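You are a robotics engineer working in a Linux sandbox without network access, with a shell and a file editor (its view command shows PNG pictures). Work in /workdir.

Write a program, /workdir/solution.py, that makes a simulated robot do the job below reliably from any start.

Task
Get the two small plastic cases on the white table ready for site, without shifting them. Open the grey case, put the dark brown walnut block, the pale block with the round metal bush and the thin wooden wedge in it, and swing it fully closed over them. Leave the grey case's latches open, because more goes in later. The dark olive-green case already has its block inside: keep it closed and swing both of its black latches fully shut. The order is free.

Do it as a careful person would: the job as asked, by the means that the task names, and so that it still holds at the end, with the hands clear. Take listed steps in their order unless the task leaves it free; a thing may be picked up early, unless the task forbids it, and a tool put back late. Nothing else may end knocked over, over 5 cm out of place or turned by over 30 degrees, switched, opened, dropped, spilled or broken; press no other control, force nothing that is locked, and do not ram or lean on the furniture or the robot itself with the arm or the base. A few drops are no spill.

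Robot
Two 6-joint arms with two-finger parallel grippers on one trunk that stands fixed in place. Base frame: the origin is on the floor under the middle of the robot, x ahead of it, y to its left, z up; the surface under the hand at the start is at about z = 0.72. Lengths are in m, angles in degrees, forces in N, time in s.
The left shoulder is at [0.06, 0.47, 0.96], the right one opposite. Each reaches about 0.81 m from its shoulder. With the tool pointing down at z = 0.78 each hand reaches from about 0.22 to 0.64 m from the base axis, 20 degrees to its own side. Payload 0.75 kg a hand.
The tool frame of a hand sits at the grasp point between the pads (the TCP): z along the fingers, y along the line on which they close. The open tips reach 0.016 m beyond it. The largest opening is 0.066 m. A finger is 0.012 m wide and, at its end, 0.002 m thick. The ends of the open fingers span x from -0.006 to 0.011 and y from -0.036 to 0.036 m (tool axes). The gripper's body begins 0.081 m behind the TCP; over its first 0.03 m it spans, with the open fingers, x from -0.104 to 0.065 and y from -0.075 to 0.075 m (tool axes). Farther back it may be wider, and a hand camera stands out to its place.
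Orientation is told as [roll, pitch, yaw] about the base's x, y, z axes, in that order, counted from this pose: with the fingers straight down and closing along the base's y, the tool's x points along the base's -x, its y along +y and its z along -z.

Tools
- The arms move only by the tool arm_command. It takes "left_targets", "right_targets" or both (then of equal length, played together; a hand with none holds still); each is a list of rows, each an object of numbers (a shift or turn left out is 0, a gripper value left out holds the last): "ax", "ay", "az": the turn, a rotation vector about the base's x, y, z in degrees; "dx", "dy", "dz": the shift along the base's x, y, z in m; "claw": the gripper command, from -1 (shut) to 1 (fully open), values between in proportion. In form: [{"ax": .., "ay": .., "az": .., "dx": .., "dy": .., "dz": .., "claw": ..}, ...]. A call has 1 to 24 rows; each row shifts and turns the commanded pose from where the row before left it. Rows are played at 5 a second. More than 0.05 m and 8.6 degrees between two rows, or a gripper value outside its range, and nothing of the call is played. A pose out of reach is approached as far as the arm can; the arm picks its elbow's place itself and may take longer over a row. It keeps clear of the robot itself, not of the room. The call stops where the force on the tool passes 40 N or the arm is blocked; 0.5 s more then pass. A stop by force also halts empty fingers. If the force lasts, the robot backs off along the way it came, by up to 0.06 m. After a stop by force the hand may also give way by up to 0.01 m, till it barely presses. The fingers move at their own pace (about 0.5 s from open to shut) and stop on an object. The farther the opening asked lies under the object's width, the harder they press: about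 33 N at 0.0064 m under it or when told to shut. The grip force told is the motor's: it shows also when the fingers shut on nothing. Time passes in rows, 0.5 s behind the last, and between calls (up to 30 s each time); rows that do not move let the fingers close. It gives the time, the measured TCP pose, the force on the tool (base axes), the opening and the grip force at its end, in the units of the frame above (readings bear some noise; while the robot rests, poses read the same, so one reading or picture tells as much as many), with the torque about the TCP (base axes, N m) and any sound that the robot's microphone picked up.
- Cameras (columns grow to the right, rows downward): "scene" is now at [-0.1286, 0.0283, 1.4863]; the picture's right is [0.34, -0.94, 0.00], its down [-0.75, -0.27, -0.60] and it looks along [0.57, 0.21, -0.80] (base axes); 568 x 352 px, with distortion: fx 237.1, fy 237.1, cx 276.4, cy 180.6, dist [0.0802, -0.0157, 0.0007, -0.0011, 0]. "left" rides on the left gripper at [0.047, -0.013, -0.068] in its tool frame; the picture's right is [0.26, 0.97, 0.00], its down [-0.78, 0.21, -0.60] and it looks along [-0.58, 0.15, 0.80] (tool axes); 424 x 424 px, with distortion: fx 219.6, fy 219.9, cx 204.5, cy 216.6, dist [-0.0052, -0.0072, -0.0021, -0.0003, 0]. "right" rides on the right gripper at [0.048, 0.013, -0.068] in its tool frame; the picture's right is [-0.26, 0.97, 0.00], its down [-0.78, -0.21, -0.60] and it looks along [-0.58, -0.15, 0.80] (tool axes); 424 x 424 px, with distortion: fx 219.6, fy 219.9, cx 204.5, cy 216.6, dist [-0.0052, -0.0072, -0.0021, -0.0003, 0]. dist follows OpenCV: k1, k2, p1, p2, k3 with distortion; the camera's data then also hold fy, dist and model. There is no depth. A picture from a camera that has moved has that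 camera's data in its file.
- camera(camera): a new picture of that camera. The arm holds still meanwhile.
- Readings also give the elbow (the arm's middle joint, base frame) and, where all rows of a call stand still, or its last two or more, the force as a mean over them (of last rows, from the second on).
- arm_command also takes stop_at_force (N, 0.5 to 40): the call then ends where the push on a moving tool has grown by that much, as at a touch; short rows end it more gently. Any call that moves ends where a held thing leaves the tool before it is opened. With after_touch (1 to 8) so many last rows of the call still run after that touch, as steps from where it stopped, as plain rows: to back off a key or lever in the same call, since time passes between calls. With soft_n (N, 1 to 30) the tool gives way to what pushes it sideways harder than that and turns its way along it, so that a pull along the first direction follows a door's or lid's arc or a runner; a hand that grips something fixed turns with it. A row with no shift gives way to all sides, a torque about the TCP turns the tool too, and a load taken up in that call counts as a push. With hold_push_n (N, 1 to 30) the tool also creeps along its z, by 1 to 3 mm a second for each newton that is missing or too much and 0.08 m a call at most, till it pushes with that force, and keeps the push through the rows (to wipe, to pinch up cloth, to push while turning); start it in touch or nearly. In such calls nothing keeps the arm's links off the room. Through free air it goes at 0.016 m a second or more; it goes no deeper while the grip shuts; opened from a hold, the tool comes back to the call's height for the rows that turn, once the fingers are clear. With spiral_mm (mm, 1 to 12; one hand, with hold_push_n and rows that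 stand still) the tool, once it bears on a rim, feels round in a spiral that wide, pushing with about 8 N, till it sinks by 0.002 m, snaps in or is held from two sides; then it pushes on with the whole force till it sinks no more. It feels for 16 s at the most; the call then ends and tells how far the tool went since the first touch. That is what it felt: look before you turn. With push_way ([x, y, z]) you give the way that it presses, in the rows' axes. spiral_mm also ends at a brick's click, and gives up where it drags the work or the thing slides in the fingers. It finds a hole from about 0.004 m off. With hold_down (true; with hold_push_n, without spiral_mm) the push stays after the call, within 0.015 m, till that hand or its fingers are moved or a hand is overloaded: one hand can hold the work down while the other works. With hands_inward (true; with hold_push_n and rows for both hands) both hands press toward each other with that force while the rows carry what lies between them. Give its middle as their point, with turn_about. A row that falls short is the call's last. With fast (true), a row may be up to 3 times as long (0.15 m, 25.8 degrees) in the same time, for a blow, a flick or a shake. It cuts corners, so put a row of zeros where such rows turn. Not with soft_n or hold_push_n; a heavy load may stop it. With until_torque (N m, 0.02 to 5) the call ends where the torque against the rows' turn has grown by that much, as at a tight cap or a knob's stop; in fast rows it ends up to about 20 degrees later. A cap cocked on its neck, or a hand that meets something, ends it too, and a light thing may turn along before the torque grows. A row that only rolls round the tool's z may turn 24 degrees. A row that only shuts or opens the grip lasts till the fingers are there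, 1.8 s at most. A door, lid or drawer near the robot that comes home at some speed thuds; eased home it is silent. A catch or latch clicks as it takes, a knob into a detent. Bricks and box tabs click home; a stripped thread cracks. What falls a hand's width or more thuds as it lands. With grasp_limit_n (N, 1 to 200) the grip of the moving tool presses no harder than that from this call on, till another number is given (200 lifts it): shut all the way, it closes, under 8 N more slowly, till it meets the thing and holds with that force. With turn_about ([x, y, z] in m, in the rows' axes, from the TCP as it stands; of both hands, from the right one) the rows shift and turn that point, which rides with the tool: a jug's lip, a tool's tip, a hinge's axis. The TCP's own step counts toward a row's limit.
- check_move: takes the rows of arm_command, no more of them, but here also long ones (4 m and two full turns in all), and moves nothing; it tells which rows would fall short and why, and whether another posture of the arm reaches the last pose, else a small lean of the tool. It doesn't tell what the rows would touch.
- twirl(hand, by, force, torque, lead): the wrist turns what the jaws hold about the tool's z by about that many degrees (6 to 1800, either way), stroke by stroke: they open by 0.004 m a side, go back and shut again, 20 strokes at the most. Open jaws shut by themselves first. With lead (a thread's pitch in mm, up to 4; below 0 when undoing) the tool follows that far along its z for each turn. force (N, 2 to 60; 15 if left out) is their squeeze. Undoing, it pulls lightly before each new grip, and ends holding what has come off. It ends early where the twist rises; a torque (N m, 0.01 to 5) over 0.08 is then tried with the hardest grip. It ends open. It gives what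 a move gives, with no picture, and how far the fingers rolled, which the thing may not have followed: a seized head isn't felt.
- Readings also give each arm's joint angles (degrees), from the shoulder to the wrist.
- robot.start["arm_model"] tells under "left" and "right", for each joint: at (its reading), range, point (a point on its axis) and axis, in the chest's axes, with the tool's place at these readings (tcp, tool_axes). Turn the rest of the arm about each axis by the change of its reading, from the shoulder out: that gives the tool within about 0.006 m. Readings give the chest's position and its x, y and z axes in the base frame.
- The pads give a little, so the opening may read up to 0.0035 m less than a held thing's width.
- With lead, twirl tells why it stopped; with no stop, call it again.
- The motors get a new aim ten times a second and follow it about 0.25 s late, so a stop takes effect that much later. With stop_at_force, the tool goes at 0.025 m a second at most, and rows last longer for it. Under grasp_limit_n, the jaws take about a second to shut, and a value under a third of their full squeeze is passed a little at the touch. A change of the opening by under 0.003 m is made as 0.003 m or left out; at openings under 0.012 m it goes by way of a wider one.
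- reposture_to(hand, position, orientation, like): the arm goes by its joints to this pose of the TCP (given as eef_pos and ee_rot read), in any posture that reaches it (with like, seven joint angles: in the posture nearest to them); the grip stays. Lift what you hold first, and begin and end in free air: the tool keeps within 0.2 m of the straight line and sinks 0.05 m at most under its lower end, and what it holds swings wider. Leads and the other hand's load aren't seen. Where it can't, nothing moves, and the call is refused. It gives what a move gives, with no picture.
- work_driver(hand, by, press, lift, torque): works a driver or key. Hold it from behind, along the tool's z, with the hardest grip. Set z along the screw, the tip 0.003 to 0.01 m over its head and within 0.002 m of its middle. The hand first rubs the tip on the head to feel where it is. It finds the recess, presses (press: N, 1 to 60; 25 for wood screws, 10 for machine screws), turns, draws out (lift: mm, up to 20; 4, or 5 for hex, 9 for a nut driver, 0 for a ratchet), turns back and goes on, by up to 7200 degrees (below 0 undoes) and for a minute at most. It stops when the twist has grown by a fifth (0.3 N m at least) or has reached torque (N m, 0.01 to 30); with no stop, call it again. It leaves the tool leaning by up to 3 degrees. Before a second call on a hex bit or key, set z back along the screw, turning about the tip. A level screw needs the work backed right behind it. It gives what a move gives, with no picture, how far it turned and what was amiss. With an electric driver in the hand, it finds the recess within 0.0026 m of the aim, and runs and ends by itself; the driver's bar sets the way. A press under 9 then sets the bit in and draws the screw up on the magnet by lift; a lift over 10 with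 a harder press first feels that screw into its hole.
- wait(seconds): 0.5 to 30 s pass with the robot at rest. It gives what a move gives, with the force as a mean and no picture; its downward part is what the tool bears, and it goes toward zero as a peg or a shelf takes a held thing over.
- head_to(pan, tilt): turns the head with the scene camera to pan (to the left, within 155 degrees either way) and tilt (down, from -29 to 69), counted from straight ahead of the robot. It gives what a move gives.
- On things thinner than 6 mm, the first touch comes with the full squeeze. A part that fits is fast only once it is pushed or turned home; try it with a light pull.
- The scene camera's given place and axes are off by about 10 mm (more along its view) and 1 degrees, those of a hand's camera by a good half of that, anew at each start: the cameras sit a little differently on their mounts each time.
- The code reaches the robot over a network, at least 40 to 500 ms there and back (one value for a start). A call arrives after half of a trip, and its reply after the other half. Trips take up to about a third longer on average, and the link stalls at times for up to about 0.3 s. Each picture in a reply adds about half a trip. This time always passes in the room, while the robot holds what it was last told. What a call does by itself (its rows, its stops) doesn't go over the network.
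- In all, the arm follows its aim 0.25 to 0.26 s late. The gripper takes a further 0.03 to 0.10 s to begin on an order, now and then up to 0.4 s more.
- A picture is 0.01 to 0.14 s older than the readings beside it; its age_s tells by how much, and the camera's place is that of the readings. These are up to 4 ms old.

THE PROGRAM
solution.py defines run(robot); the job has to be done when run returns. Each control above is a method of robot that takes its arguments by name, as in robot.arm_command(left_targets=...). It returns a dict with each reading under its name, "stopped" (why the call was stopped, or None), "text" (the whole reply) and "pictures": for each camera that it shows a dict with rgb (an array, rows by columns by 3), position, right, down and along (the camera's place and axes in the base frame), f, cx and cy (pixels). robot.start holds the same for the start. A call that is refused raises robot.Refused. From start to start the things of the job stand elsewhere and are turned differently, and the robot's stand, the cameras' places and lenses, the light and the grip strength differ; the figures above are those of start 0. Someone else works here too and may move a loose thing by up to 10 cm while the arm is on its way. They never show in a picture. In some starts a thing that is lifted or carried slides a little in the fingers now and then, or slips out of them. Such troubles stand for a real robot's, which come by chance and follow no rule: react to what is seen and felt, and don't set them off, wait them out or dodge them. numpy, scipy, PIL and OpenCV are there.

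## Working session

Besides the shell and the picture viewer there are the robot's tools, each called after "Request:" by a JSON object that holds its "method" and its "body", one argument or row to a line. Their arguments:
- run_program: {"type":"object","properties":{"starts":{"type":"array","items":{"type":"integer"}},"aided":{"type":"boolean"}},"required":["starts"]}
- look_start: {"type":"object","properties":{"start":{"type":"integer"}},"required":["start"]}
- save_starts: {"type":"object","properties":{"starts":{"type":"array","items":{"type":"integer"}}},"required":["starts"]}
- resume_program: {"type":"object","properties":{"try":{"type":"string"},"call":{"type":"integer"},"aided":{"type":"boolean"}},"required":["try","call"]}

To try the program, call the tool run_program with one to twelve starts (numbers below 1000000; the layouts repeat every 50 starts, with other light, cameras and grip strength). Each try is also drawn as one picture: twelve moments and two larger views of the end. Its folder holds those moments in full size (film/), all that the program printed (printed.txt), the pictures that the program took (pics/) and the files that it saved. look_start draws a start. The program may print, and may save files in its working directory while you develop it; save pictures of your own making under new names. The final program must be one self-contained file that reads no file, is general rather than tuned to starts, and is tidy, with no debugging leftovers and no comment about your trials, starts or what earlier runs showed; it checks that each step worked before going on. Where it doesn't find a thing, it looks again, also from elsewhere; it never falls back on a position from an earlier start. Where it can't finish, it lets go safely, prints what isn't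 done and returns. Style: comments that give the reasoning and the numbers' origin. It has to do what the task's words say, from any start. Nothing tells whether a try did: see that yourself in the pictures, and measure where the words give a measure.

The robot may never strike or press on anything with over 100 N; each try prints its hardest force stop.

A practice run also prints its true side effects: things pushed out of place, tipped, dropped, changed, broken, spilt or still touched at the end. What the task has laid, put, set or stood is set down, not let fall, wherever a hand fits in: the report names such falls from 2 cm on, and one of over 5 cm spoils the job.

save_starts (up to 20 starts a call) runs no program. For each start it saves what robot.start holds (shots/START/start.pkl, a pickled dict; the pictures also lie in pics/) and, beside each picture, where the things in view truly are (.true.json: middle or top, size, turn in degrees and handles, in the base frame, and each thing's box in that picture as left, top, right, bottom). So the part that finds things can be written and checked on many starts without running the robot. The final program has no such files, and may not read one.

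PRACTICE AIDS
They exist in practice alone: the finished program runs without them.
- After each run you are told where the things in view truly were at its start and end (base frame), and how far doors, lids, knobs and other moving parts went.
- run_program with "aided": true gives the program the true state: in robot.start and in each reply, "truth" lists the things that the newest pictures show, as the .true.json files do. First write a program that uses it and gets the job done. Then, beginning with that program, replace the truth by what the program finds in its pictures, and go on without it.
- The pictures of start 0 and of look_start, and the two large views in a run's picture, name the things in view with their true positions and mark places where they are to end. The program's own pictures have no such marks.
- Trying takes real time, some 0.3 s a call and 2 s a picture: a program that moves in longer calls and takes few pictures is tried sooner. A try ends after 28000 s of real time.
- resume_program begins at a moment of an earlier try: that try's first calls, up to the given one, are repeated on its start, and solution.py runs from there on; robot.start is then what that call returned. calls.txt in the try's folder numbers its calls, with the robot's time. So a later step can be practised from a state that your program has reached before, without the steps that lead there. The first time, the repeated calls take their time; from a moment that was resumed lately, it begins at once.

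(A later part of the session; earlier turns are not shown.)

View /workdir/dev/m1.png

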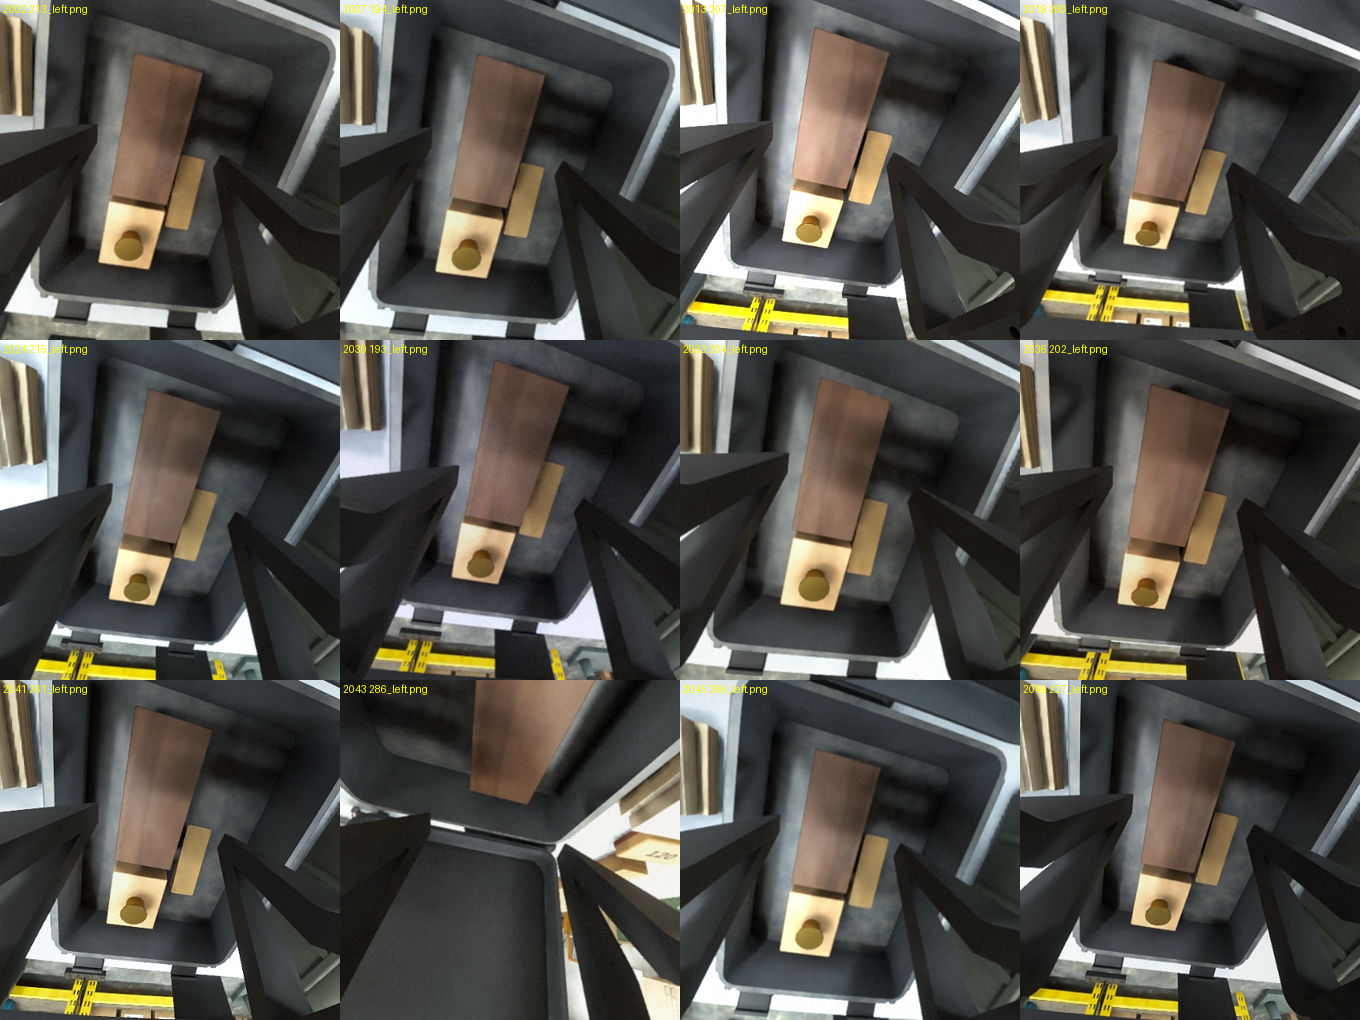

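View /workdir/dev/m2.png

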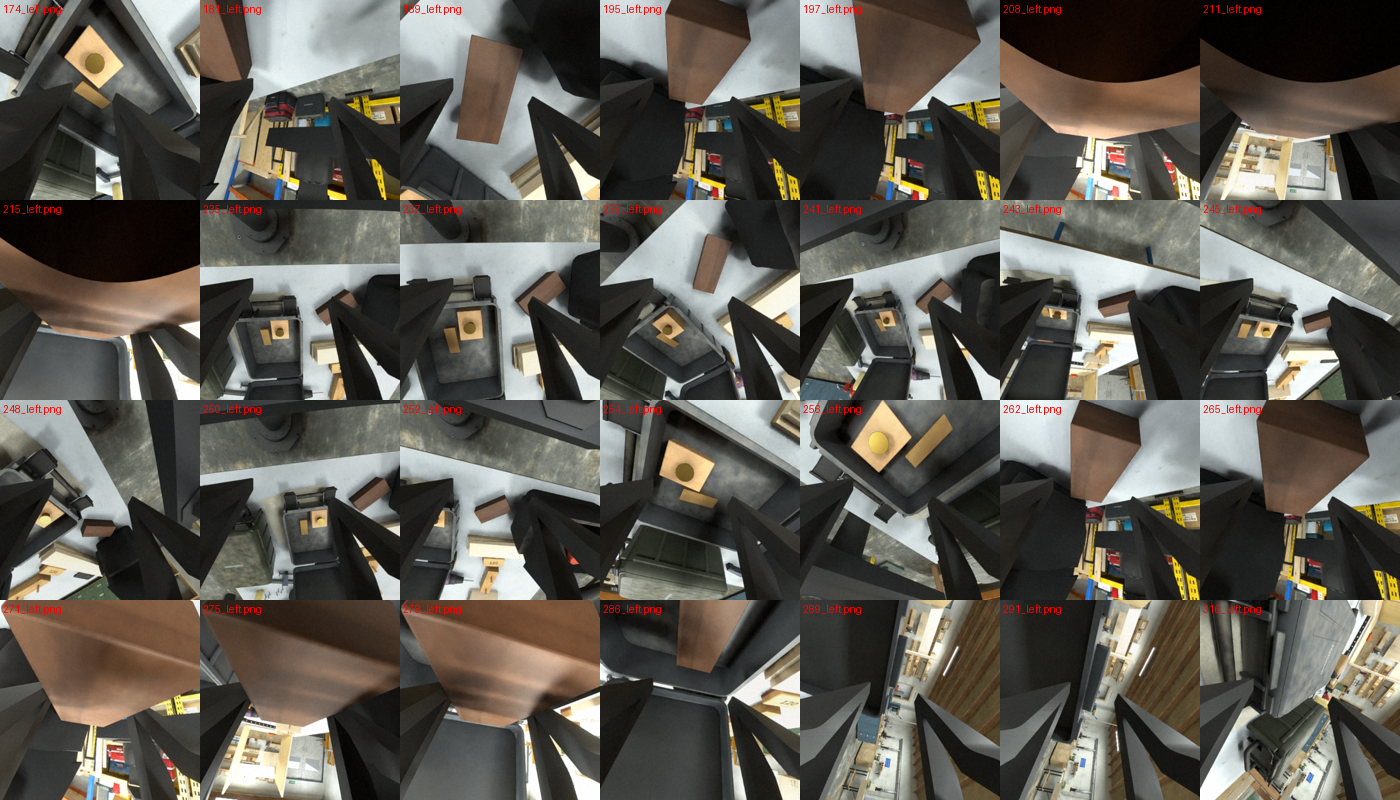

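View /workdir/dev/m3.png

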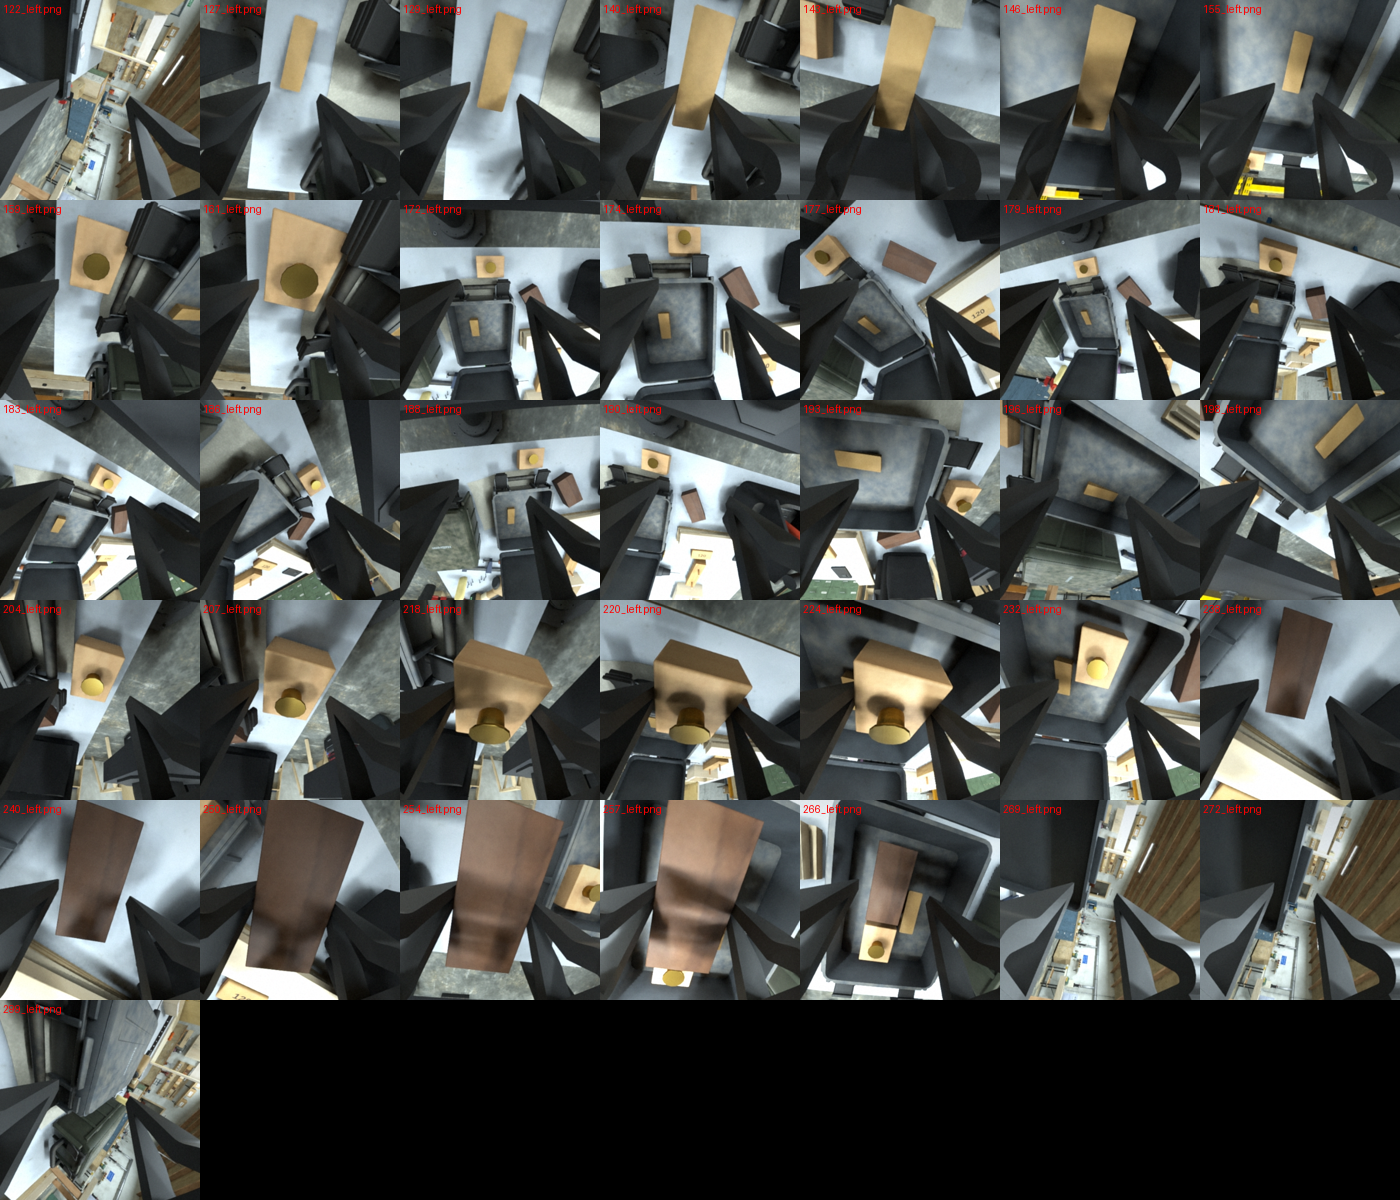

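Request:
{"method": "run_program", "body": {
  "starts": [3003,3004,3006,3008,3010,3018,3020,3021,3023,3025,3026,3027]
}}

```text
start 3003: the program ran to its end; ended at 448 s after 208 calls; force stops 0; side effects: none; picture: runs/051_start3003/film.png
truly, at the start (base frame, m): rough walnut block middle [0.364, 0.378, 0.74], turned -171.0 degrees; bushed block middle [0.309, 0.255, 0.741], turned -98.0 degrees; left latch middle [0.374, -0.02, 0.804], turned to 70.0 degrees (shut 0.0, open 70.0); right latch middle [0.374, -0.161, 0.804], turned to 70.0 degrees (shut 0.0, open 70.0); oak wedge middle [0.3, 0.09, 0.729], turned 90.0 degrees; hinge jig case lid middle [0.548, -0.09, 0.854], turned to -0.0 degrees (shut 0.0, open 105.0); hinge jig case middle [0.529, -0.09, 0.776], turned -90.0 degrees; right latch middle [0.364, 0.133, 0.765], turned to 70.0 degrees (shut 0.0, open 70.0); brass bush middle [0.308, 0.255, 0.765], slid to 0.0 (shut 0.0, open 0.016); left latch middle [0.363, 0.274, 0.765], turned to 69.8 degrees (shut 0.0, open 70.0); pull jig case lid middle [0.537, 0.205, 0.815], turned to -0.0 degrees (shut 0.0, open 105.0); shop rag middle [0.468, 0.151, 0.721], its own corners [[0.614, 0.04, 0.721], [0.572, 0.295, 0.721], [0.332, 0.26, 0.721], [0.373, 0.004, 0.721]], 100% lying open; pull jig case middle [0.519, 0.205, 0.757], turned -90.0 degrees
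truly, at the end (base frame, m): left latch middle [0.401, -0.02, 0.825], turned to 0.1 degrees (shut 0.0, open 70.0); right latch middle [0.401, -0.161, 0.824], turned to 0.0 degrees (shut 0.0, open 70.0); nut driver middle [0.335, 0.579, 0.853], turned 90.0 degrees; left latch middle [0.364, 0.274, 0.766], turned to 67.9 degrees (shut 0.0, open 70.0); right latch middle [0.364, 0.133, 0.765], turned to 70.0 degrees (shut 0.0, open 70.0); pull jig case lid middle [0.538, 0.204, 0.815], turned to -0.0 degrees (shut 0.0, open 105.0); hinge jig case lid middle [0.548, -0.09, 0.854], turned to -0.0 degrees (shut 0.0, open 105.0); pull jig case middle [0.519, 0.204, 0.757], turned -90.0 degrees; shop rag middle [0.468, 0.151, 0.721], its own corners [[0.613, 0.04, 0.721], [0.572, 0.295, 0.721], [0.332, 0.26, 0.721], [0.373, 0.004, 0.721]], 100% lying open; tool tote middle [0.399, 0.711, 0.888], turned 90.0 degrees; hinge jig case middle [0.529, -0.09, 0.776], turned -90.0 degrees; screwdriver middle [0.453, 0.712, 0.74], turned 90.0 degrees; plywood strip middle [0.583, 0.593, 0.765], turned 95.0 degrees
truly, parts that move: left latch turns from 0 (shut) to 70 (open) degrees: 70 at the start, 0.1 to 70 on the way, 0.1 at the end; right latch turns from 0 (shut) to 70 (open) degrees: 70 at the start, 0 to 70 on the way, 0 at the end; hinge jig case lid turns from 0 (shut) to 105 (open) degrees: -0 at the start, -0 to -0 on the way, -0 at the end; right latch turns from 0 (shut) to 70 (open) degrees: 70 at the start, 70 to 70 on the way, 70 at the end; brass bush slides from 0 (shut) to 16 (open) mm: 0 at the start, 0 to 0 on the way, 0 at the end; left latch turns from 0 (shut) to 70 (open) degrees: 69.8 at the start, 67.9 to 69.8 on the way, 67.9 at the end; pull jig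 case lid turns from 0 (shut) to 105 (open) degrees: -0 at the start, -0 to 81.7 on the way, -0 at the end; right latch turns from 0 (shut) to 70 (open) degrees: 70 at the start, 70 to 70 on the way, 70 at the end
Done.

start 3004: the program ran to its end; ended at 386 s after 212 calls; force stops 0; side effects: none; picture: runs/051_start3004/film.png
truly, at the start (base frame, m): rough walnut block middle [0.416, 0.391, 0.74], turned 164.0 degrees; bushed block middle [0.302, 0.231, 0.741], turned 9.0 degrees; left latch middle [0.374, -0.02, 0.804], turned to 70.0 degrees (shut 0.0, open 70.0); right latch middle [0.374, -0.161, 0.804], turned to 70.0 degrees (shut 0.0, open 70.0); oak wedge middle [0.3, 0.09, 0.729], turned 90.0 degrees; left latch middle [0.363, 0.274, 0.765], turned to 70.0 degrees (shut 0.0, open 70.0); brass bush middle [0.301, 0.231, 0.766], slid to 0.0 (shut 0.0, open 0.016); hinge jig case lid middle [0.548, -0.09, 0.854], turned to -0.0 degrees (shut 0.0, open 105.0); right latch middle [0.364, 0.133, 0.765], turned to 70.0 degrees (shut 0.0, open 70.0); pull jig case lid middle [0.537, 0.205, 0.815], turned to -0.0 degrees (shut 0.0, open 105.0); pull jig case middle [0.519, 0.205, 0.757], turned -90.0 degrees; shop rag middle [0.468, 0.151, 0.721], its own corners [[0.614, 0.04, 0.721], [0.572, 0.295, 0.721], [0.332, 0.26, 0.721], [0.373, 0.004, 0.721]], 100% lying open; hinge jig case middle [0.529, -0.09, 0.776], turned -90.0 degrees; nut driver middle [0.335, 0.579, 0.853], turned 90.0 degrees; battery pack middle [0.712, 0.26, 0.758], turned 90.0 degrees
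truly, at the end (base frame, m): left latch middle [0.401, -0.02, 0.825], turned to 0.1 degrees (shut 0.0, open 70.0); right latch middle [0.401, -0.161, 0.824], turned to 0.0 degrees (shut 0.0, open 70.0); nut driver middle [0.335, 0.579, 0.853], turned 90.0 degrees; left latch middle [0.363, 0.274, 0.765], turned to 70.0 degrees (shut 0.0, open 70.0); pull jig case lid middle [0.536, 0.204, 0.815], turned to -0.0 degrees (shut 0.0, open 105.0); right latch middle [0.364, 0.133, 0.765], turned to 70.0 degrees (shut 0.0, open 70.0); hinge jig case lid middle [0.548, -0.09, 0.854], turned to -0.0 degrees (shut 0.0, open 105.0); pull jig case middle [0.518, 0.204, 0.757], turned -90.0 degrees; shop rag middle [0.468, 0.151, 0.721], its own corners [[0.614, 0.04, 0.721], [0.572, 0.295, 0.721], [0.332, 0.26, 0.721], [0.373, 0.004, 0.721]], 100% lying open; tool tote middle [0.399, 0.711, 0.888], turned 90.0 degrees; hinge jig case middle [0.529, -0.09, 0.776], turned -90.0 degrees; plywood strip middle [0.583, 0.593, 0.765], turned 95.0 degrees
truly, parts that move: left latch turns from 0 (shut) to 70 (open) degrees: 70 at the start, 0.1 to 70 on the way, 0.1 at the end; right latch turns from 0 (shut) to 70 (open) degrees: 70 at the start, 0 to 70 on the way, 0 at the end; left latch turns from 0 (shut) to 70 (open) degrees: 70 at the start, 70 to 70 on the way, 70 at the end; brass bush slides from 0 (shut) to 16 (open) mm: 0 at the start, 0 to 0 on the way, 0 at the end; hinge jig case lid turns from 0 (shut) to 105 (open) degrees: -0 at the start, -0 to -0 on the way, -0 at the end; right latch turns from 0 (shut) to 70 (open) degrees: 70 at the start, 70 to 70 on the way, 70 at the end; pull jig case lid turns from 0 (shut) to 105 (open) degrees: -0 at the start, -0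 to 81.8 on the way, -0 at the end; right latch turns from 0 (shut) to 70 (open) degrees: 70 at the start, 70 to 70 on the way, 70 at the end
Done.

start 3006: the program ran to its end; ended at 394 s after 210 calls; force stops 0; side effects: none; picture: runs/051_start3006/film.png
truly, at the start (base frame, m): rough walnut block middle [0.391, 0.404, 0.74], turned -11.0 degrees; bushed block middle [0.302, 0.244, 0.741], turned 71.0 degrees; left latch middle [0.374, -0.02, 0.804], turned to 70.0 degrees (shut 0.0, open 70.0); right latch middle [0.374, -0.161, 0.804], turned to 70.0 degrees (shut 0.0, open 70.0); oak wedge middle [0.299, 0.136, 0.729], turned -114.0 degrees; left latch middle [0.364, 0.274, 0.765], turned to 70.0 degrees (shut 0.0, open 70.0); brass bush middle [0.301, 0.244, 0.765], slid to 0.0 (shut 0.0, open 0.016); right latch middle [0.364, 0.133, 0.765], turned to 70.0 degrees (shut 0.0, open 70.0); pull jig case lid middle [0.537, 0.205, 0.815], turned to -0.0 degrees (shut 0.0, open 105.0); hinge jig case lid middle [0.548, -0.09, 0.854], turned to -0.0 degrees (shut 0.0, open 105.0); pull jig case middle [0.519, 0.205, 0.757], turned -90.0 degrees; shop rag middle [0.468, 0.151, 0.721], its own corners [[0.614, 0.04, 0.721], [0.572, 0.295, 0.721], [0.332, 0.26, 0.721], [0.373, 0.004, 0.721]], 100% lying open; hinge jig case middle [0.529, -0.09, 0.776], turned -90.0 degrees; nut driver middle [0.335, 0.579, 0.853], turned 90.0 degrees; battery pack middle [0.712, 0.26, 0.758], turned 90.0 degrees
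truly, at the end (base frame, m): left latch middle [0.401, -0.02, 0.825], turned to 0.1 degrees (shut 0.0, open 70.0); right latch middle [0.401, -0.161, 0.824], turned to 0.0 degrees (shut 0.0, open 70.0); nut driver middle [0.335, 0.579, 0.853], turned 90.0 degrees; left latch middle [0.362, 0.275, 0.765], turned to 70.0 degrees (shut 0.0, open 70.0); right latch middle [0.363, 0.134, 0.765], turned to 70.0 degrees (shut 0.0, open 70.0); pull jig case lid middle [0.536, 0.205, 0.815], turned to -0.0 degrees (shut 0.0, open 105.0); hinge jig case lid middle [0.548, -0.09, 0.854], turned to -0.0 degrees (shut 0.0, open 105.0); pull jig case middle [0.518, 0.205, 0.757], turned -90.0 degrees; shop rag middle [0.468, 0.151, 0.721], its own corners [[0.614, 0.04, 0.721], [0.572, 0.295, 0.721], [0.332, 0.26, 0.721], [0.373, 0.004, 0.721]], 100% lying open; tool tote middle [0.399, 0.711, 0.888], turned 90.0 degrees; hinge jig case middle [0.529, -0.09, 0.776], turned -90.0 degrees
truly, parts that move: left latch turns from 0 (shut) to 70 (open) degrees: 70 at the start, 0.1 to 70 on the way, 0.1 at the end; right latch turns from 0 (shut) to 70 (open) degrees: 70 at the start, 0 to 70 on the way, 0 at the end; left latch turns from 0 (shut) to 70 (open) degrees: 70 at the start, 70 to 70 on the way, 70 at the end; brass bush slides from 0 (shut) to 16 (open) mm: 0 at the start, 0 to 0 on the way, 0 at the end; right latch turns from 0 (shut) to 70 (open) degrees: 70 at the start, 70 to 70 on the way, 70 at the end; pull jig case lid turns from 0 (shut) to 105 (open) degrees: -0 at the start, -0 to 81.1 on the way, -0 at the end; hinge jig case lid turns from 0 (shut) to 105 (open) degrees: -0 at the start, -0 to -0 on the way, -0 at the end; right latch turns from 0 (shut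) to 70 (open) degrees: 60.3 at the start, 60.3 to 60.3 on the way, 60.3 at the end
Done.

start 3008: the program ran to its end; ended at 412 s after 209 calls; force stops 0; side effects: none; picture: runs/051_start3008/film.png
truly, at the start (base frame, m): rough walnut block middle [0.42, 0.353, 0.74], turned 180.0 degrees; bushed block middle [0.305, 0.25, 0.741], turned 90.0 degrees; left latch middle [0.374, -0.02, 0.804], turned to 70.0 degrees (shut 0.0, open 70.0); right latch middle [0.374, -0.161, 0.804], turned to 70.0 degrees (shut 0.0, open 70.0); oak wedge middle [0.301, -0.003, 0.729], turned 97.0 degrees; right latch middle [0.365, 0.133, 0.765], turned to 70.0 degrees (shut 0.0, open 70.0); brass bush middle [0.304, 0.25, 0.765], slid to 0.0 (shut 0.0, open 0.016); left latch middle [0.364, 0.274, 0.765], turned to 70.0 degrees (shut 0.0, open 70.0); pull jig case lid middle [0.537, 0.205, 0.815], turned to -0.0 degrees (shut 0.0, open 105.0); hinge jig case lid middle [0.548, -0.09, 0.854], turned to -0.0 degrees (shut 0.0, open 105.0); shop rag middle [0.468, 0.151, 0.721], its own corners [[0.614, 0.04, 0.721], [0.572, 0.295, 0.721], [0.332, 0.26, 0.721], [0.373, 0.004, 0.721]], 100% lying open; pull jig case middle [0.519, 0.205, 0.757], turned -90.0 degrees; hinge jig case middle [0.529, -0.09, 0.776], turned -90.0 degrees
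truly, at the end (base frame, m): left latch middle [0.401, -0.02, 0.825], turned to 0.1 degrees (shut 0.0, open 70.0); right latch middle [0.401, -0.161, 0.824], turned to 0.0 degrees (shut 0.0, open 70.0); nut driver middle [0.335, 0.579, 0.853], turned 90.0 degrees; left latch middle [0.364, 0.273, 0.765], turned to 70.0 degrees (shut 0.0, open 70.0); right latch middle [0.365, 0.132, 0.765], turned to 70.0 degrees (shut 0.0, open 70.0); pull jig case lid middle [0.538, 0.204, 0.815], turned to -0.0 degrees (shut 0.0, open 105.0); hinge jig case lid middle [0.548, -0.09, 0.854], turned to -0.0 degrees (shut 0.0, open 105.0); pull jig case middle [0.519, 0.204, 0.757], turned -90.0 degrees; shop rag middle [0.468, 0.151, 0.721], its own corners [[0.613, 0.04, 0.721], [0.572, 0.295, 0.721], [0.332, 0.26, 0.721], [0.373, 0.004, 0.721]], 100% lying open; tool tote middle [0.399, 0.711, 0.888], turned 90.0 degrees; hinge jig case middle [0.529, -0.09, 0.776], turned -90.0 degrees; screwdriver middle [0.421, 0.712, 0.74], turned 90.0 degrees; screwdriver middle [0.453, 0.712, 0.74], turned 90.0 degrees
truly, parts that move: left latch turns from 0 (shut) to 70 (open) degrees: 70 at the start, 0.1 to 70 on the way, 0.1 at the end; right latch turns from 0 (shut) to 70 (open) degrees: 70 at the start, 0 to 70 on the way, 0 at the end; right latch turns from 0 (shut) to 70 (open) degrees: 70 at the start, 70 to 70 on the way, 70 at the end; brass bush slides from 0 (shut) to 16 (open) mm: 0 at the start, 0 to 0 on the way, 0 at the end; left latch turns from 0 (shut) to 70 (open) degrees: 70 at the start, 70 to 70 on the way, 70 at the end; pull jig case lid turns from 0 (shut) to 105 (open) degrees: -0 at the start, -0 to 81.4 on the way, -0 at the end; hinge jig case lid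 turns from 0 (shut) to 105 (open) degrees: -0 at the start, -0 to -0 on the way, -0 at the end; right latch turns from 0 (shut) to 70 (open) degrees: 70 at the start, 70 to 70 on the way, 70 at the end
Done.

start 3010: the program ran to its end; ended at 529 s after 237 calls; force stops 0; side effects: none; picture: runs/051_start3010/film.png
truly, at the start (base frame, m): rough walnut block middle [0.404, 0.403, 0.74], turned 0.0 degrees; bushed block middle [0.301, 0.29, 0.741], turned -69.0 degrees; left latch middle [0.374, 0.03, 0.804], turned to 70.0 degrees (shut 0.0, open 70.0); right latch middle [0.374, -0.111, 0.804], turned to 70.0 degrees (shut 0.0, open 70.0); oak wedge middle [0.305, 0.144, 0.729], turned 93.0 degrees; hinge jig case lid middle [0.548, -0.04, 0.854], turned to -0.0 degrees (shut 0.0, open 105.0); right latch middle [0.364, 0.183, 0.765], turned to 70.0 degrees (shut 0.0, open 70.0); brass bush middle [0.3, 0.29, 0.765], slid to 0.0 (shut 0.0, open 0.016); left latch middle [0.363, 0.324, 0.765], turned to 70.0 degrees (shut 0.0, open 70.0); pull jig case lid middle [0.537, 0.255, 0.815], turned to -0.0 degrees (shut 0.0, open 105.0); hinge jig case middle [0.529, -0.04, 0.776], turned -90.0 degrees; shop rag middle [0.468, 0.201, 0.721], its own corners [[0.614, 0.09, 0.721], [0.572, 0.345, 0.721], [0.332, 0.31, 0.721], [0.373, 0.054, 0.721]], 100% lying open; pull jig case middle [0.519, 0.255, 0.757], turned -90.0 degrees
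truly, at the end (base frame, m): left latch middle [0.401, 0.03, 0.825], turned to 0.1 degrees (shut 0.0, open 70.0); right latch middle [0.401, -0.111, 0.824], turned to 0.0 degrees (shut 0.0, open 70.0); left latch middle [0.363, 0.323, 0.765], turned to 70.0 degrees (shut 0.0, open 70.0); nut driver middle [0.335, 0.629, 0.853], turned 90.0 degrees; right latch middle [0.364, 0.182, 0.765], turned to 70.0 degrees (shut 0.0, open 70.0); pull jig case lid middle [0.537, 0.254, 0.815], turned to -0.0 degrees (shut 0.0, open 105.0); pull jig case middle [0.519, 0.254, 0.757], turned -90.0 degrees; shop rag middle [0.468, 0.201, 0.721], its own corners [[0.614, 0.09, 0.721], [0.572, 0.345, 0.721], [0.332, 0.31, 0.721], [0.373, 0.054, 0.721]], 100% lying open; hinge jig case lid middle [0.548, -0.041, 0.854], turned to -0.0 degrees (shut 0.0, open 105.0)
truly, parts that move: left latch turns from 0 (shut) to 70 (open) degrees: 70 at the start, 0.1 to 70 on the way, 0.1 at the end; right latch turns from 0 (shut) to 70 (open) degrees: 70 at the start, 0 to 70 on the way, 0 at the end; hinge jig case lid turns from 0 (shut) to 105 (open) degrees: -0 at the start, -0 to -0 on the way, -0 at the end; right latch turns from 0 (shut) to 70 (open) degrees: 70 at the start, 70 to 70 on the way, 70 at the end; brass bush slides from 0 (shut) to 16 (open) mm: 0 at the start, 0 to 0 on the way, 0 at the end; left latch turns from 0 (shut) to 70 (open) degrees: 70 at the start, 70 to 70 on the way, 70 at the end; pull jig case lid turns from 0 (shut) to 105 (open) degrees: -0 at the start, -0 to 82.4 on the way, -0 at the end; right latch turns from 0 (shut) to 70 (open) degrees: 70 at the start, 70 to 70 on the way, 70 at the end
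A step failed: the walnut block doesn't show where it was.
Done.

start 3018: the program ran to its end; ended at 478 s after 272 calls; force stops 0; side effects: none; picture: runs/051_start3018/film.png
truly, at the start (base frame, m): rough walnut block middle [0.386, 0.452, 0.74], turned -151.0 degrees; bushed block middle [0.306, 0.313, 0.741], turned -70.0 degrees; left latch middle [0.374, 0.03, 0.804], turned to 70.0 degrees (shut 0.0, open 70.0); right latch middle [0.374, -0.111, 0.804], turned to 70.0 degrees (shut 0.0, open 70.0); oak wedge middle [0.309, 0.098, 0.729], turned 94.0 degrees; left latch middle [0.364, 0.324, 0.765], turned to 70.0 degrees (shut 0.0, open 70.0); brass bush middle [0.305, 0.313, 0.766], slid to 0.0 (shut 0.0, open 0.016); pull jig case lid middle [0.538, 0.255, 0.815], turned to -0.0 degrees (shut 0.0, open 105.0); right latch middle [0.365, 0.183, 0.765], turned to 70.0 degrees (shut 0.0, open 70.0); hinge jig case lid middle [0.548, -0.04, 0.854], turned to -0.0 degrees (shut 0.0, open 105.0); pull jig case middle [0.519, 0.255, 0.757], turned -90.0 degrees; nut driver middle [0.335, 0.629, 0.853], turned 90.0 degrees; shop rag middle [0.468, 0.201, 0.721], its own corners [[0.613, 0.09, 0.721], [0.572, 0.345, 0.721], [0.332, 0.31, 0.721], [0.373, 0.054, 0.721]], 100% lying open; hinge jig case middle [0.529, -0.04, 0.776], turned -90.0 degrees; battery pack middle [0.712, 0.31, 0.758], turned 90.0 degrees
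truly, at the end (base frame, m): left latch middle [0.401, 0.03, 0.825], turned to 0.1 degrees (shut 0.0, open 70.0); right latch middle [0.401, -0.111, 0.824], turned to 0.0 degrees (shut 0.0, open 70.0); left latch middle [0.363, 0.324, 0.765], turned to 70.0 degrees (shut 0.0, open 70.0); nut driver middle [0.335, 0.629, 0.853], turned 90.0 degrees; right latch middle [0.364, 0.183, 0.765], turned to 70.0 degrees (shut 0.0, open 70.0); pull jig case lid middle [0.537, 0.254, 0.815], turned to -0.0 degrees (shut 0.0, open 105.0); pull jig case middle [0.518, 0.254, 0.757], turned -90.0 degrees; shop rag middle [0.468, 0.201, 0.721], its own corners [[0.613, 0.09, 0.721], [0.572, 0.345, 0.721], [0.332, 0.31, 0.721], [0.373, 0.054, 0.721]], 100% lying open; hinge jig case lid middle [0.548, -0.04, 0.854], turned to -0.0 degrees (shut 0.0, open 105.0)
truly, parts that move: left latch turns from 0 (shut) to 70 (open) degrees: 70 at the start, 0.1 to 70 on the way, 0.1 at the end; right latch turns from 0 (shut) to 70 (open) degrees: 70 at the start, 0 to 70 on the way, 0 at the end; left latch turns from 0 (shut) to 70 (open) degrees: 70 at the start, 70 to 70 on the way, 70 at the end; brass bush slides from 0 (shut) to 16 (open) mm: 0 at the start, 0 to 0 on the way, 0 at the end; pull jig case lid turns from 0 (shut) to 105 (open) degrees: -0 at the start, -0 to 82 on the way, -0 at the end; right latch turns from 0 (shut) to 70 (open) degrees: 70 at the start, 70 to 70 on the way, 70 at the end; hinge jig case lid turns from 0 (shut) to 105 (open) degrees: -0 at the start, -0 to -0 on the way, -0 at the end; right latch turns from 0 (shut) to 70 (open) degrees: 70 at the start, 70 to 70 on the way, 70 at the end
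A step failed: the walnut block could not be set down in the case.
Done.

start 3020: the program ran to its end; ended at 360 s after 206 calls; force stops 0; side effects: none; picture: runs/051_start3020/film.png
truly, at the start (base frame, m): rough walnut block middle [0.352, 0.366, 0.74], turned -3.0 degrees; bushed block middle [0.307, 0.262, 0.741], turned 107.0 degrees; left latch middle [0.374, -0.02, 0.804], turned to 70.0 degrees (shut 0.0, open 70.0); right latch middle [0.374, -0.161, 0.804], turned to 70.0 degrees (shut 0.0, open 70.0); oak wedge middle [0.3, 0.09, 0.729], turned 90.0 degrees; hinge jig case lid middle [0.548, -0.09, 0.854], turned to -0.0 degrees (shut 0.0, open 105.0); left latch middle [0.363, 0.274, 0.765], turned to 70.0 degrees (shut 0.0, open 70.0); brass bush middle [0.306, 0.262, 0.766], slid to 0.0 (shut 0.0, open 0.016); right latch middle [0.364, 0.133, 0.765], turned to 70.0 degrees (shut 0.0, open 70.0); pull jig case lid middle [0.537, 0.205, 0.815], turned to -0.0 degrees (shut 0.0, open 105.0); hinge jig case middle [0.529, -0.09, 0.776], turned -90.0 degrees; pull jig case middle [0.519, 0.205, 0.757], turned -90.0 degrees; shop rag middle [0.468, 0.151, 0.721], its own corners [[0.614, 0.04, 0.721], [0.572, 0.295, 0.721], [0.332, 0.26, 0.721], [0.373, 0.004, 0.721]], 100% lying open; nut driver middle [0.335, 0.579, 0.853], turned 90.0 degrees
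truly, at the end (base frame, m): left latch middle [0.401, -0.02, 0.825], turned to 0.1 degrees (shut 0.0, open 70.0); right latch middle [0.401, -0.161, 0.824], turned to 0.0 degrees (shut 0.0, open 70.0); nut driver middle [0.335, 0.579, 0.853], turned 90.0 degrees; left latch middle [0.361, 0.273, 0.765], turned to 70.0 degrees (shut 0.0, open 70.0); right latch middle [0.362, 0.132, 0.765], turned to 70.0 degrees (shut 0.0, open 70.0); pull jig case lid middle [0.535, 0.205, 0.815], turned to -0.0 degrees (shut 0.0, open 105.0); hinge jig case lid middle [0.548, -0.09, 0.854], turned to -0.0 degrees (shut 0.0, open 105.0); pull jig case middle [0.516, 0.204, 0.757], turned -89.0 degrees; shop rag middle [0.468, 0.151, 0.721], its own corners [[0.614, 0.04, 0.721], [0.572, 0.295, 0.721], [0.332, 0.26, 0.721], [0.373, 0.004, 0.721]], 100% lying open; tool tote middle [0.399, 0.711, 0.888], turned 90.0 degrees; hinge jig case middle [0.529, -0.09, 0.776], turned -90.0 degrees; screwdriver middle [0.421, 0.712, 0.74], turned 90.0 degrees; screwdriver middle [0.453, 0.712, 0.74], turned 90.0 degrees
truly, parts that move: left latch turns from 0 (shut) to 70 (open) degrees: 70 at the start, 0.1 to 70 on the way, 0.1 at the end; right latch turns from 0 (shut) to 70 (open) degrees: 70 at the start, 0 to 70 on the way, 0 at the end; hinge jig case lid turns from 0 (shut) to 105 (open) degrees: -0 at the start, -0 to -0 on the way, -0 at the end; left latch turns from 0 (shut) to 70 (open) degrees: 70 at the start, 70 to 70 on the way, 70 at the end; brass bush slides from 0 (shut) to 16 (open) mm: 0 at the start, 0 to 0 on the way, 0 at the end; right latch turns from 0 (shut) to 70 (open) degrees: 70 at the start, 70 to 70 on the way, 70 at the end; pull jig case lid turns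 from 0 (shut) to 105 (open) degrees: -0 at the start, -0 to 81.2 on the way, -0 at the end; right latch turns from 0 (shut) to 70 (open) degrees: 70 at the start, 70 to 70 on the way, 70 at the end
Done.

start 3021: the program ran to its end; ended at 463 s after 253 calls; force stops 0; side effects: none; picture: runs/051_start3021/film.png
truly, at the start (base frame, m): rough walnut block middle [0.481, 0.382, 0.74], turned -12.0 degrees; bushed block middle [0.351, 0.229, 0.741], turned 87.0 degrees; left latch middle [0.424, -0.02, 0.804], turned to 70.0 degrees (shut 0.0, open 70.0); right latch middle [0.424, -0.161, 0.804], turned to 70.0 degrees (shut 0.0, open 70.0); oak wedge middle [0.35, 0.09, 0.729], turned 90.0 degrees; brass bush middle [0.35, 0.229, 0.765], slid to 0.0 (shut 0.0, open 0.016); hinge jig case lid middle [0.598, -0.09, 0.854], turned to -0.0 degrees (shut 0.0, open 105.0); right latch middle [0.414, 0.133, 0.765], turned to 70.0 degrees (shut 0.0, open 70.0); left latch middle [0.414, 0.274, 0.765], turned to 70.0 degrees (shut 0.0, open 70.0); hinge jig case middle [0.579, -0.09, 0.776], turned -90.0 degrees; pull jig case lid middle [0.587, 0.205, 0.815], turned to -0.0 degrees (shut 0.0, open 105.0); shop rag middle [0.518, 0.151, 0.721], its own corners [[0.664, 0.04, 0.721], [0.622, 0.295, 0.721], [0.382, 0.26, 0.721], [0.423, 0.004, 0.721]], 100% lying open; pull jig case middle [0.569, 0.205, 0.757], turned -90.0 degrees; nut driver middle [0.385, 0.579, 0.853], turned 90.0 degrees
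truly, at the end (base frame, m): left latch middle [0.451, -0.02, 0.825], turned to 0.1 degrees (shut 0.0, open 70.0); right latch middle [0.451, -0.161, 0.824], turned to 0.0 degrees (shut 0.0, open 70.0); nut driver middle [0.385, 0.579, 0.853], turned 90.0 degrees; left latch middle [0.413, 0.271, 0.765], turned to 70.0 degrees (shut 0.0, open 70.0); right latch middle [0.414, 0.131, 0.765], turned to 70.0 degrees (shut 0.0, open 70.0); pull jig case lid middle [0.587, 0.203, 0.815], turned to -0.0 degrees (shut 0.0, open 105.0); hinge jig case lid middle [0.598, -0.09, 0.854], turned to -0.0 degrees (shut 0.0, open 105.0); pull jig case middle [0.568, 0.203, 0.757], turned -89.0 degrees; shop rag middle [0.518, 0.151, 0.721], its own corners [[0.664, 0.04, 0.721], [0.622, 0.295, 0.721], [0.382, 0.26, 0.721], [0.423, 0.004, 0.721]], 100% lying open; tool tote middle [0.449, 0.711, 0.888], turned 90.0 degrees
truly, parts that move: left latch turns from 0 (shut) to 70 (open) degrees: 70 at the start, 0.1 to 70 on the way, 0.1 at the end; right latch turns from 0 (shut) to 70 (open) degrees: 70 at the start, 0 to 70 on the way, 0 at the end; brass bush slides from 0 (shut) to 16 (open) mm: 0 at the start, 0 to 0 on the way, 0 at the end; hinge jig case lid turns from 0 (shut) to 105 (open) degrees: -0 at the start, -0 to -0 on the way, -0 at the end; right latch turns from 0 (shut) to 70 (open) degrees: 70 at the start, 70 to 70 on the way, 70 at the end; left latch turns from 0 (shut) to 70 (open) degrees: 70 at the start, 70 to 70 on the way, 70 at the end; pull jig case lid turns from 0 (shut) to 105 (open) degrees: -0 at the start, -0 to 81.6 on the way, -0 at the end; right latch turns from 0 (shut) to 70 (open) degrees: 70 at the start, 70 to 70 on the way, 70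 at the end
A step failed: the left arm was stopped: stopped in row 6 (left hand): the held thing left the tool; the commanded pose is now the measured one.
Done.

start 3023: the program ran to its end; ended at 495 s after 251 calls; force stops 1, the hardest at 42 N; side effects: none; picture: runs/051_start3023/film.png
truly, at the start (base frame, m): rough walnut block middle [0.488, 0.401, 0.74], turned -105.0 degrees; bushed block middle [0.355, 0.25, 0.741], turned 90.0 degrees; left latch middle [0.424, -0.02, 0.804], turned to 70.0 degrees (shut 0.0, open 70.0); right latch middle [0.424, -0.161, 0.804], turned to 70.0 degrees (shut 0.0, open 70.0); oak wedge middle [0.35, 0.09, 0.729], turned 90.0 degrees; hinge jig case lid middle [0.598, -0.09, 0.854], turned to -0.0 degrees (shut 0.0, open 105.0); brass bush middle [0.354, 0.25, 0.765], slid to 0.0 (shut 0.0, open 0.016); right latch middle [0.415, 0.133, 0.765], turned to 70.0 degrees (shut 0.0, open 70.0); left latch middle [0.414, 0.274, 0.765], turned to 70.0 degrees (shut 0.0, open 70.0); hinge jig case middle [0.579, -0.09, 0.776], turned -90.0 degrees; pull jig case lid middle [0.587, 0.205, 0.815], turned to -0.0 degrees (shut 0.0, open 105.0); shop rag middle [0.518, 0.151, 0.721], its own corners [[0.664, 0.04, 0.721], [0.622, 0.295, 0.721], [0.382, 0.26, 0.721], [0.423, 0.004, 0.721]], 100% lying open; pull jig case middle [0.569, 0.205, 0.757], turned -90.0 degrees; nut driver middle [0.385, 0.579, 0.853], turned 90.0 degrees
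truly, at the end (base frame, m): left latch middle [0.451, -0.02, 0.825], turned to 0.1 degrees (shut 0.0, open 70.0); right latch middle [0.451, -0.161, 0.824], turned to 0.0 degrees (shut 0.0, open 70.0); nut driver middle [0.385, 0.579, 0.853], turned 90.0 degrees; left latch middle [0.413, 0.273, 0.765], turned to 70.0 degrees (shut 0.0, open 70.0); right latch middle [0.414, 0.132, 0.765], turned to 70.0 degrees (shut 0.0, open 70.0); pull jig case lid middle [0.587, 0.204, 0.815], turned to -0.0 degrees (shut 0.0, open 105.0); hinge jig case lid middle [0.598, -0.09, 0.854], turned to -0.0 degrees (shut 0.0, open 105.0); pull jig case middle [0.568, 0.204, 0.757], turned -90.0 degrees; shop rag middle [0.518, 0.151, 0.721], its own corners [[0.664, 0.04, 0.721], [0.622, 0.295, 0.721], [0.382, 0.26, 0.721], [0.423, 0.004, 0.721]], 100% lying open; tool tote middle [0.449, 0.711, 0.888], turned 90.0 degrees
truly, parts that move: left latch turns from 0 (shut) to 70 (open) degrees: 70 at the start, 0.1 to 70 on the way, 0.1 at the end; right latch turns from 0 (shut) to 70 (open) degrees: 70 at the start, 0 to 70 on the way, 0 at the end; hinge jig case lid turns from 0 (shut) to 105 (open) degrees: -0 at the start, -0 to -0 on the way, -0 at the end; brass bush slides from 0 (shut) to 16 (open) mm: 0 at the start, 0 to 0 on the way, 0 at the end; right latch turns from 0 (shut) to 70 (open) degrees: 70 at the start, 70 to 70 on the way, 70 at the end; left latch turns from 0 (shut) to 70 (open) degrees: 70 at the start, 70 to 70 on the way, 70 at the end; pull jig case lid turns from 0 (shut) to 105 (open) degrees: -0 at the start, -0 to 82.6 on the way, -0 at the end; right latch turns from 0 (shut) to 70 (open) degrees: 70 at the start, 70 to 70 on the way, 70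 at the end
A step failed: the left arm was stopped: stopped in row 4 (left hand): the force on the tool passed its limit at 42 N (the readings are from after the stop); the commanded pose is now the measured one.
Done.

start 3025: the program ran to its end; ended at 439 s after 243 calls; force stops 1, the hardest at 40 N; side effects: none; picture: runs/051_start3025/film.png
truly, at the start (base frame, m): rough walnut block middle [0.403, 0.405, 0.74], turned -134.0 degrees; bushed block middle [0.3, 0.225, 0.74], turned 91.0 degrees; left latch middle [0.374, -0.02, 0.804], turned to 70.0 degrees (shut 0.0, open 70.0); right latch middle [0.374, -0.161, 0.804], turned to 70.0 degrees (shut 0.0, open 70.0); oak wedge middle [0.3, 0.09, 0.729], turned 90.0 degrees; hinge jig case lid middle [0.548, -0.09, 0.854], turned to -0.0 degrees (shut 0.0, open 105.0); right latch middle [0.364, 0.133, 0.765], turned to 70.0 degrees (shut 0.0, open 70.0); brass bush middle [0.3, 0.225, 0.765], slid to 0.0 (shut 0.0, open 0.016); left latch middle [0.363, 0.274, 0.765], turned to 70.0 degrees (shut 0.0, open 70.0); pull jig case lid middle [0.537, 0.205, 0.815], turned to -0.0 degrees (shut 0.0, open 105.0); hinge jig case middle [0.529, -0.09, 0.776], turned -90.0 degrees; shop rag middle [0.468, 0.151, 0.721], its own corners [[0.614, 0.04, 0.721], [0.572, 0.295, 0.721], [0.332, 0.26, 0.721], [0.373, 0.004, 0.721]], 100% lying open; pull jig case middle [0.519, 0.205, 0.757], turned -90.0 degrees
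truly, at the end (base frame, m): left latch middle [0.401, -0.02, 0.825], turned to 0.1 degrees (shut 0.0, open 70.0); right latch middle [0.401, -0.161, 0.824], turned to 0.0 degrees (shut 0.0, open 70.0); nut driver middle [0.335, 0.579, 0.853], turned 90.0 degrees; left latch middle [0.363, 0.272, 0.765], turned to 70.0 degrees (shut 0.0, open 70.0); right latch middle [0.365, 0.132, 0.765], turned to 70.0 degrees (shut 0.0, open 70.0); pull jig case lid middle [0.537, 0.205, 0.815], turned to -0.0 degrees (shut 0.0, open 105.0); hinge jig case lid middle [0.548, -0.09, 0.854], turned to -0.0 degrees (shut 0.0, open 105.0); pull jig case middle [0.519, 0.204, 0.757], turned -89.0 degrees; shop rag middle [0.468, 0.151, 0.721], its own corners [[0.613, 0.04, 0.721], [0.572, 0.295, 0.721], [0.332, 0.26, 0.721], [0.373, 0.004, 0.721]], 100% lying open; tool tote middle [0.399, 0.711, 0.888], turned 90.0 degrees; hinge jig case middle [0.529, -0.09, 0.776], turned -90.0 degrees; screwdriver middle [0.453, 0.712, 0.74], turned 90.0 degrees
truly, parts that move: left latch turns from 0 (shut) to 70 (open) degrees: 70 at the start, 0.1 to 70 on the way, 0.1 at the end; right latch turns from 0 (shut) to 70 (open) degrees: 70 at the start, 0 to 70 on the way, 0 at the end; hinge jig case lid turns from 0 (shut) to 105 (open) degrees: -0 at the start, -0 to -0 on the way, -0 at the end; right latch turns from 0 (shut) to 70 (open) degrees: 70 at the start, 70 to 70 on the way, 70 at the end; brass bush slides from 0 (shut) to 16 (open) mm: 0 at the start, 0 to 0 on the way, 0 at the end; left latch turns from 0 (shut) to 70 (open) degrees: 70 at the start, 70 to 70 on the way, 70 at the end; pull jig case lid turns from 0 (shut) to 105 (open) degrees: -0 at the start, -0 to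 81.8 on the way, -0 at the end; right latch turns from 0 (shut) to 70 (open) degrees: 70 at the start, 70 to 70 on the way, 70 at the end
A step failed: the left arm was stopped: stopped in row 4 (left hand): the force on the tool passed its limit at 40 N (the readings are from after the stop); the commanded pose is now the measured one.
Done.

start 3026: the program ran to its end; ended at 411 s after 202 calls; force stops 0; side effects: none; picture: runs/051_start3026/film.png
truly, at the start (base frame, m): rough walnut block middle [0.417, 0.459, 0.74], turned -111.0 degrees; bushed block middle [0.303, 0.375, 0.74], turned -171.0 degrees; left latch middle [0.374, 0.03, 0.804], turned to 70.0 degrees (shut 0.0, open 70.0); right latch middle [0.374, -0.111, 0.804], turned to 70.0 degrees (shut 0.0, open 70.0); oak wedge middle [0.3, 0.14, 0.729], turned 90.0 degrees; left latch middle [0.363, 0.324, 0.765], turned to 70.0 degrees (shut 0.0, open 70.0); pull jig case lid middle [0.537, 0.255, 0.815], turned to -0.0 degrees (shut 0.0, open 105.0); brass bush middle [0.303, 0.375, 0.765], slid to 0.0 (shut 0.0, open 0.016); nut driver middle [0.44, 0.629, 0.853], turned 90.0 degrees; nut driver middle [0.335, 0.629, 0.853], turned 90.0 degrees; right latch middle [0.364, 0.183, 0.765], turned to 70.0 degrees (shut 0.0, open 70.0); hinge jig case lid middle [0.548, -0.04, 0.854], turned to -0.0 degrees (shut 0.0, open 105.0); pull jig case middle [0.519, 0.255, 0.757], turned -90.0 degrees; shop rag middle [0.468, 0.201, 0.721], its own corners [[0.614, 0.09, 0.721], [0.572, 0.345, 0.721], [0.332, 0.31, 0.721], [0.373, 0.054, 0.721]], 100% lying open; hinge jig case middle [0.529, -0.04, 0.776], turned -90.0 degrees; battery pack middle [0.712, 0.31, 0.758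], turned 90.0 degrees
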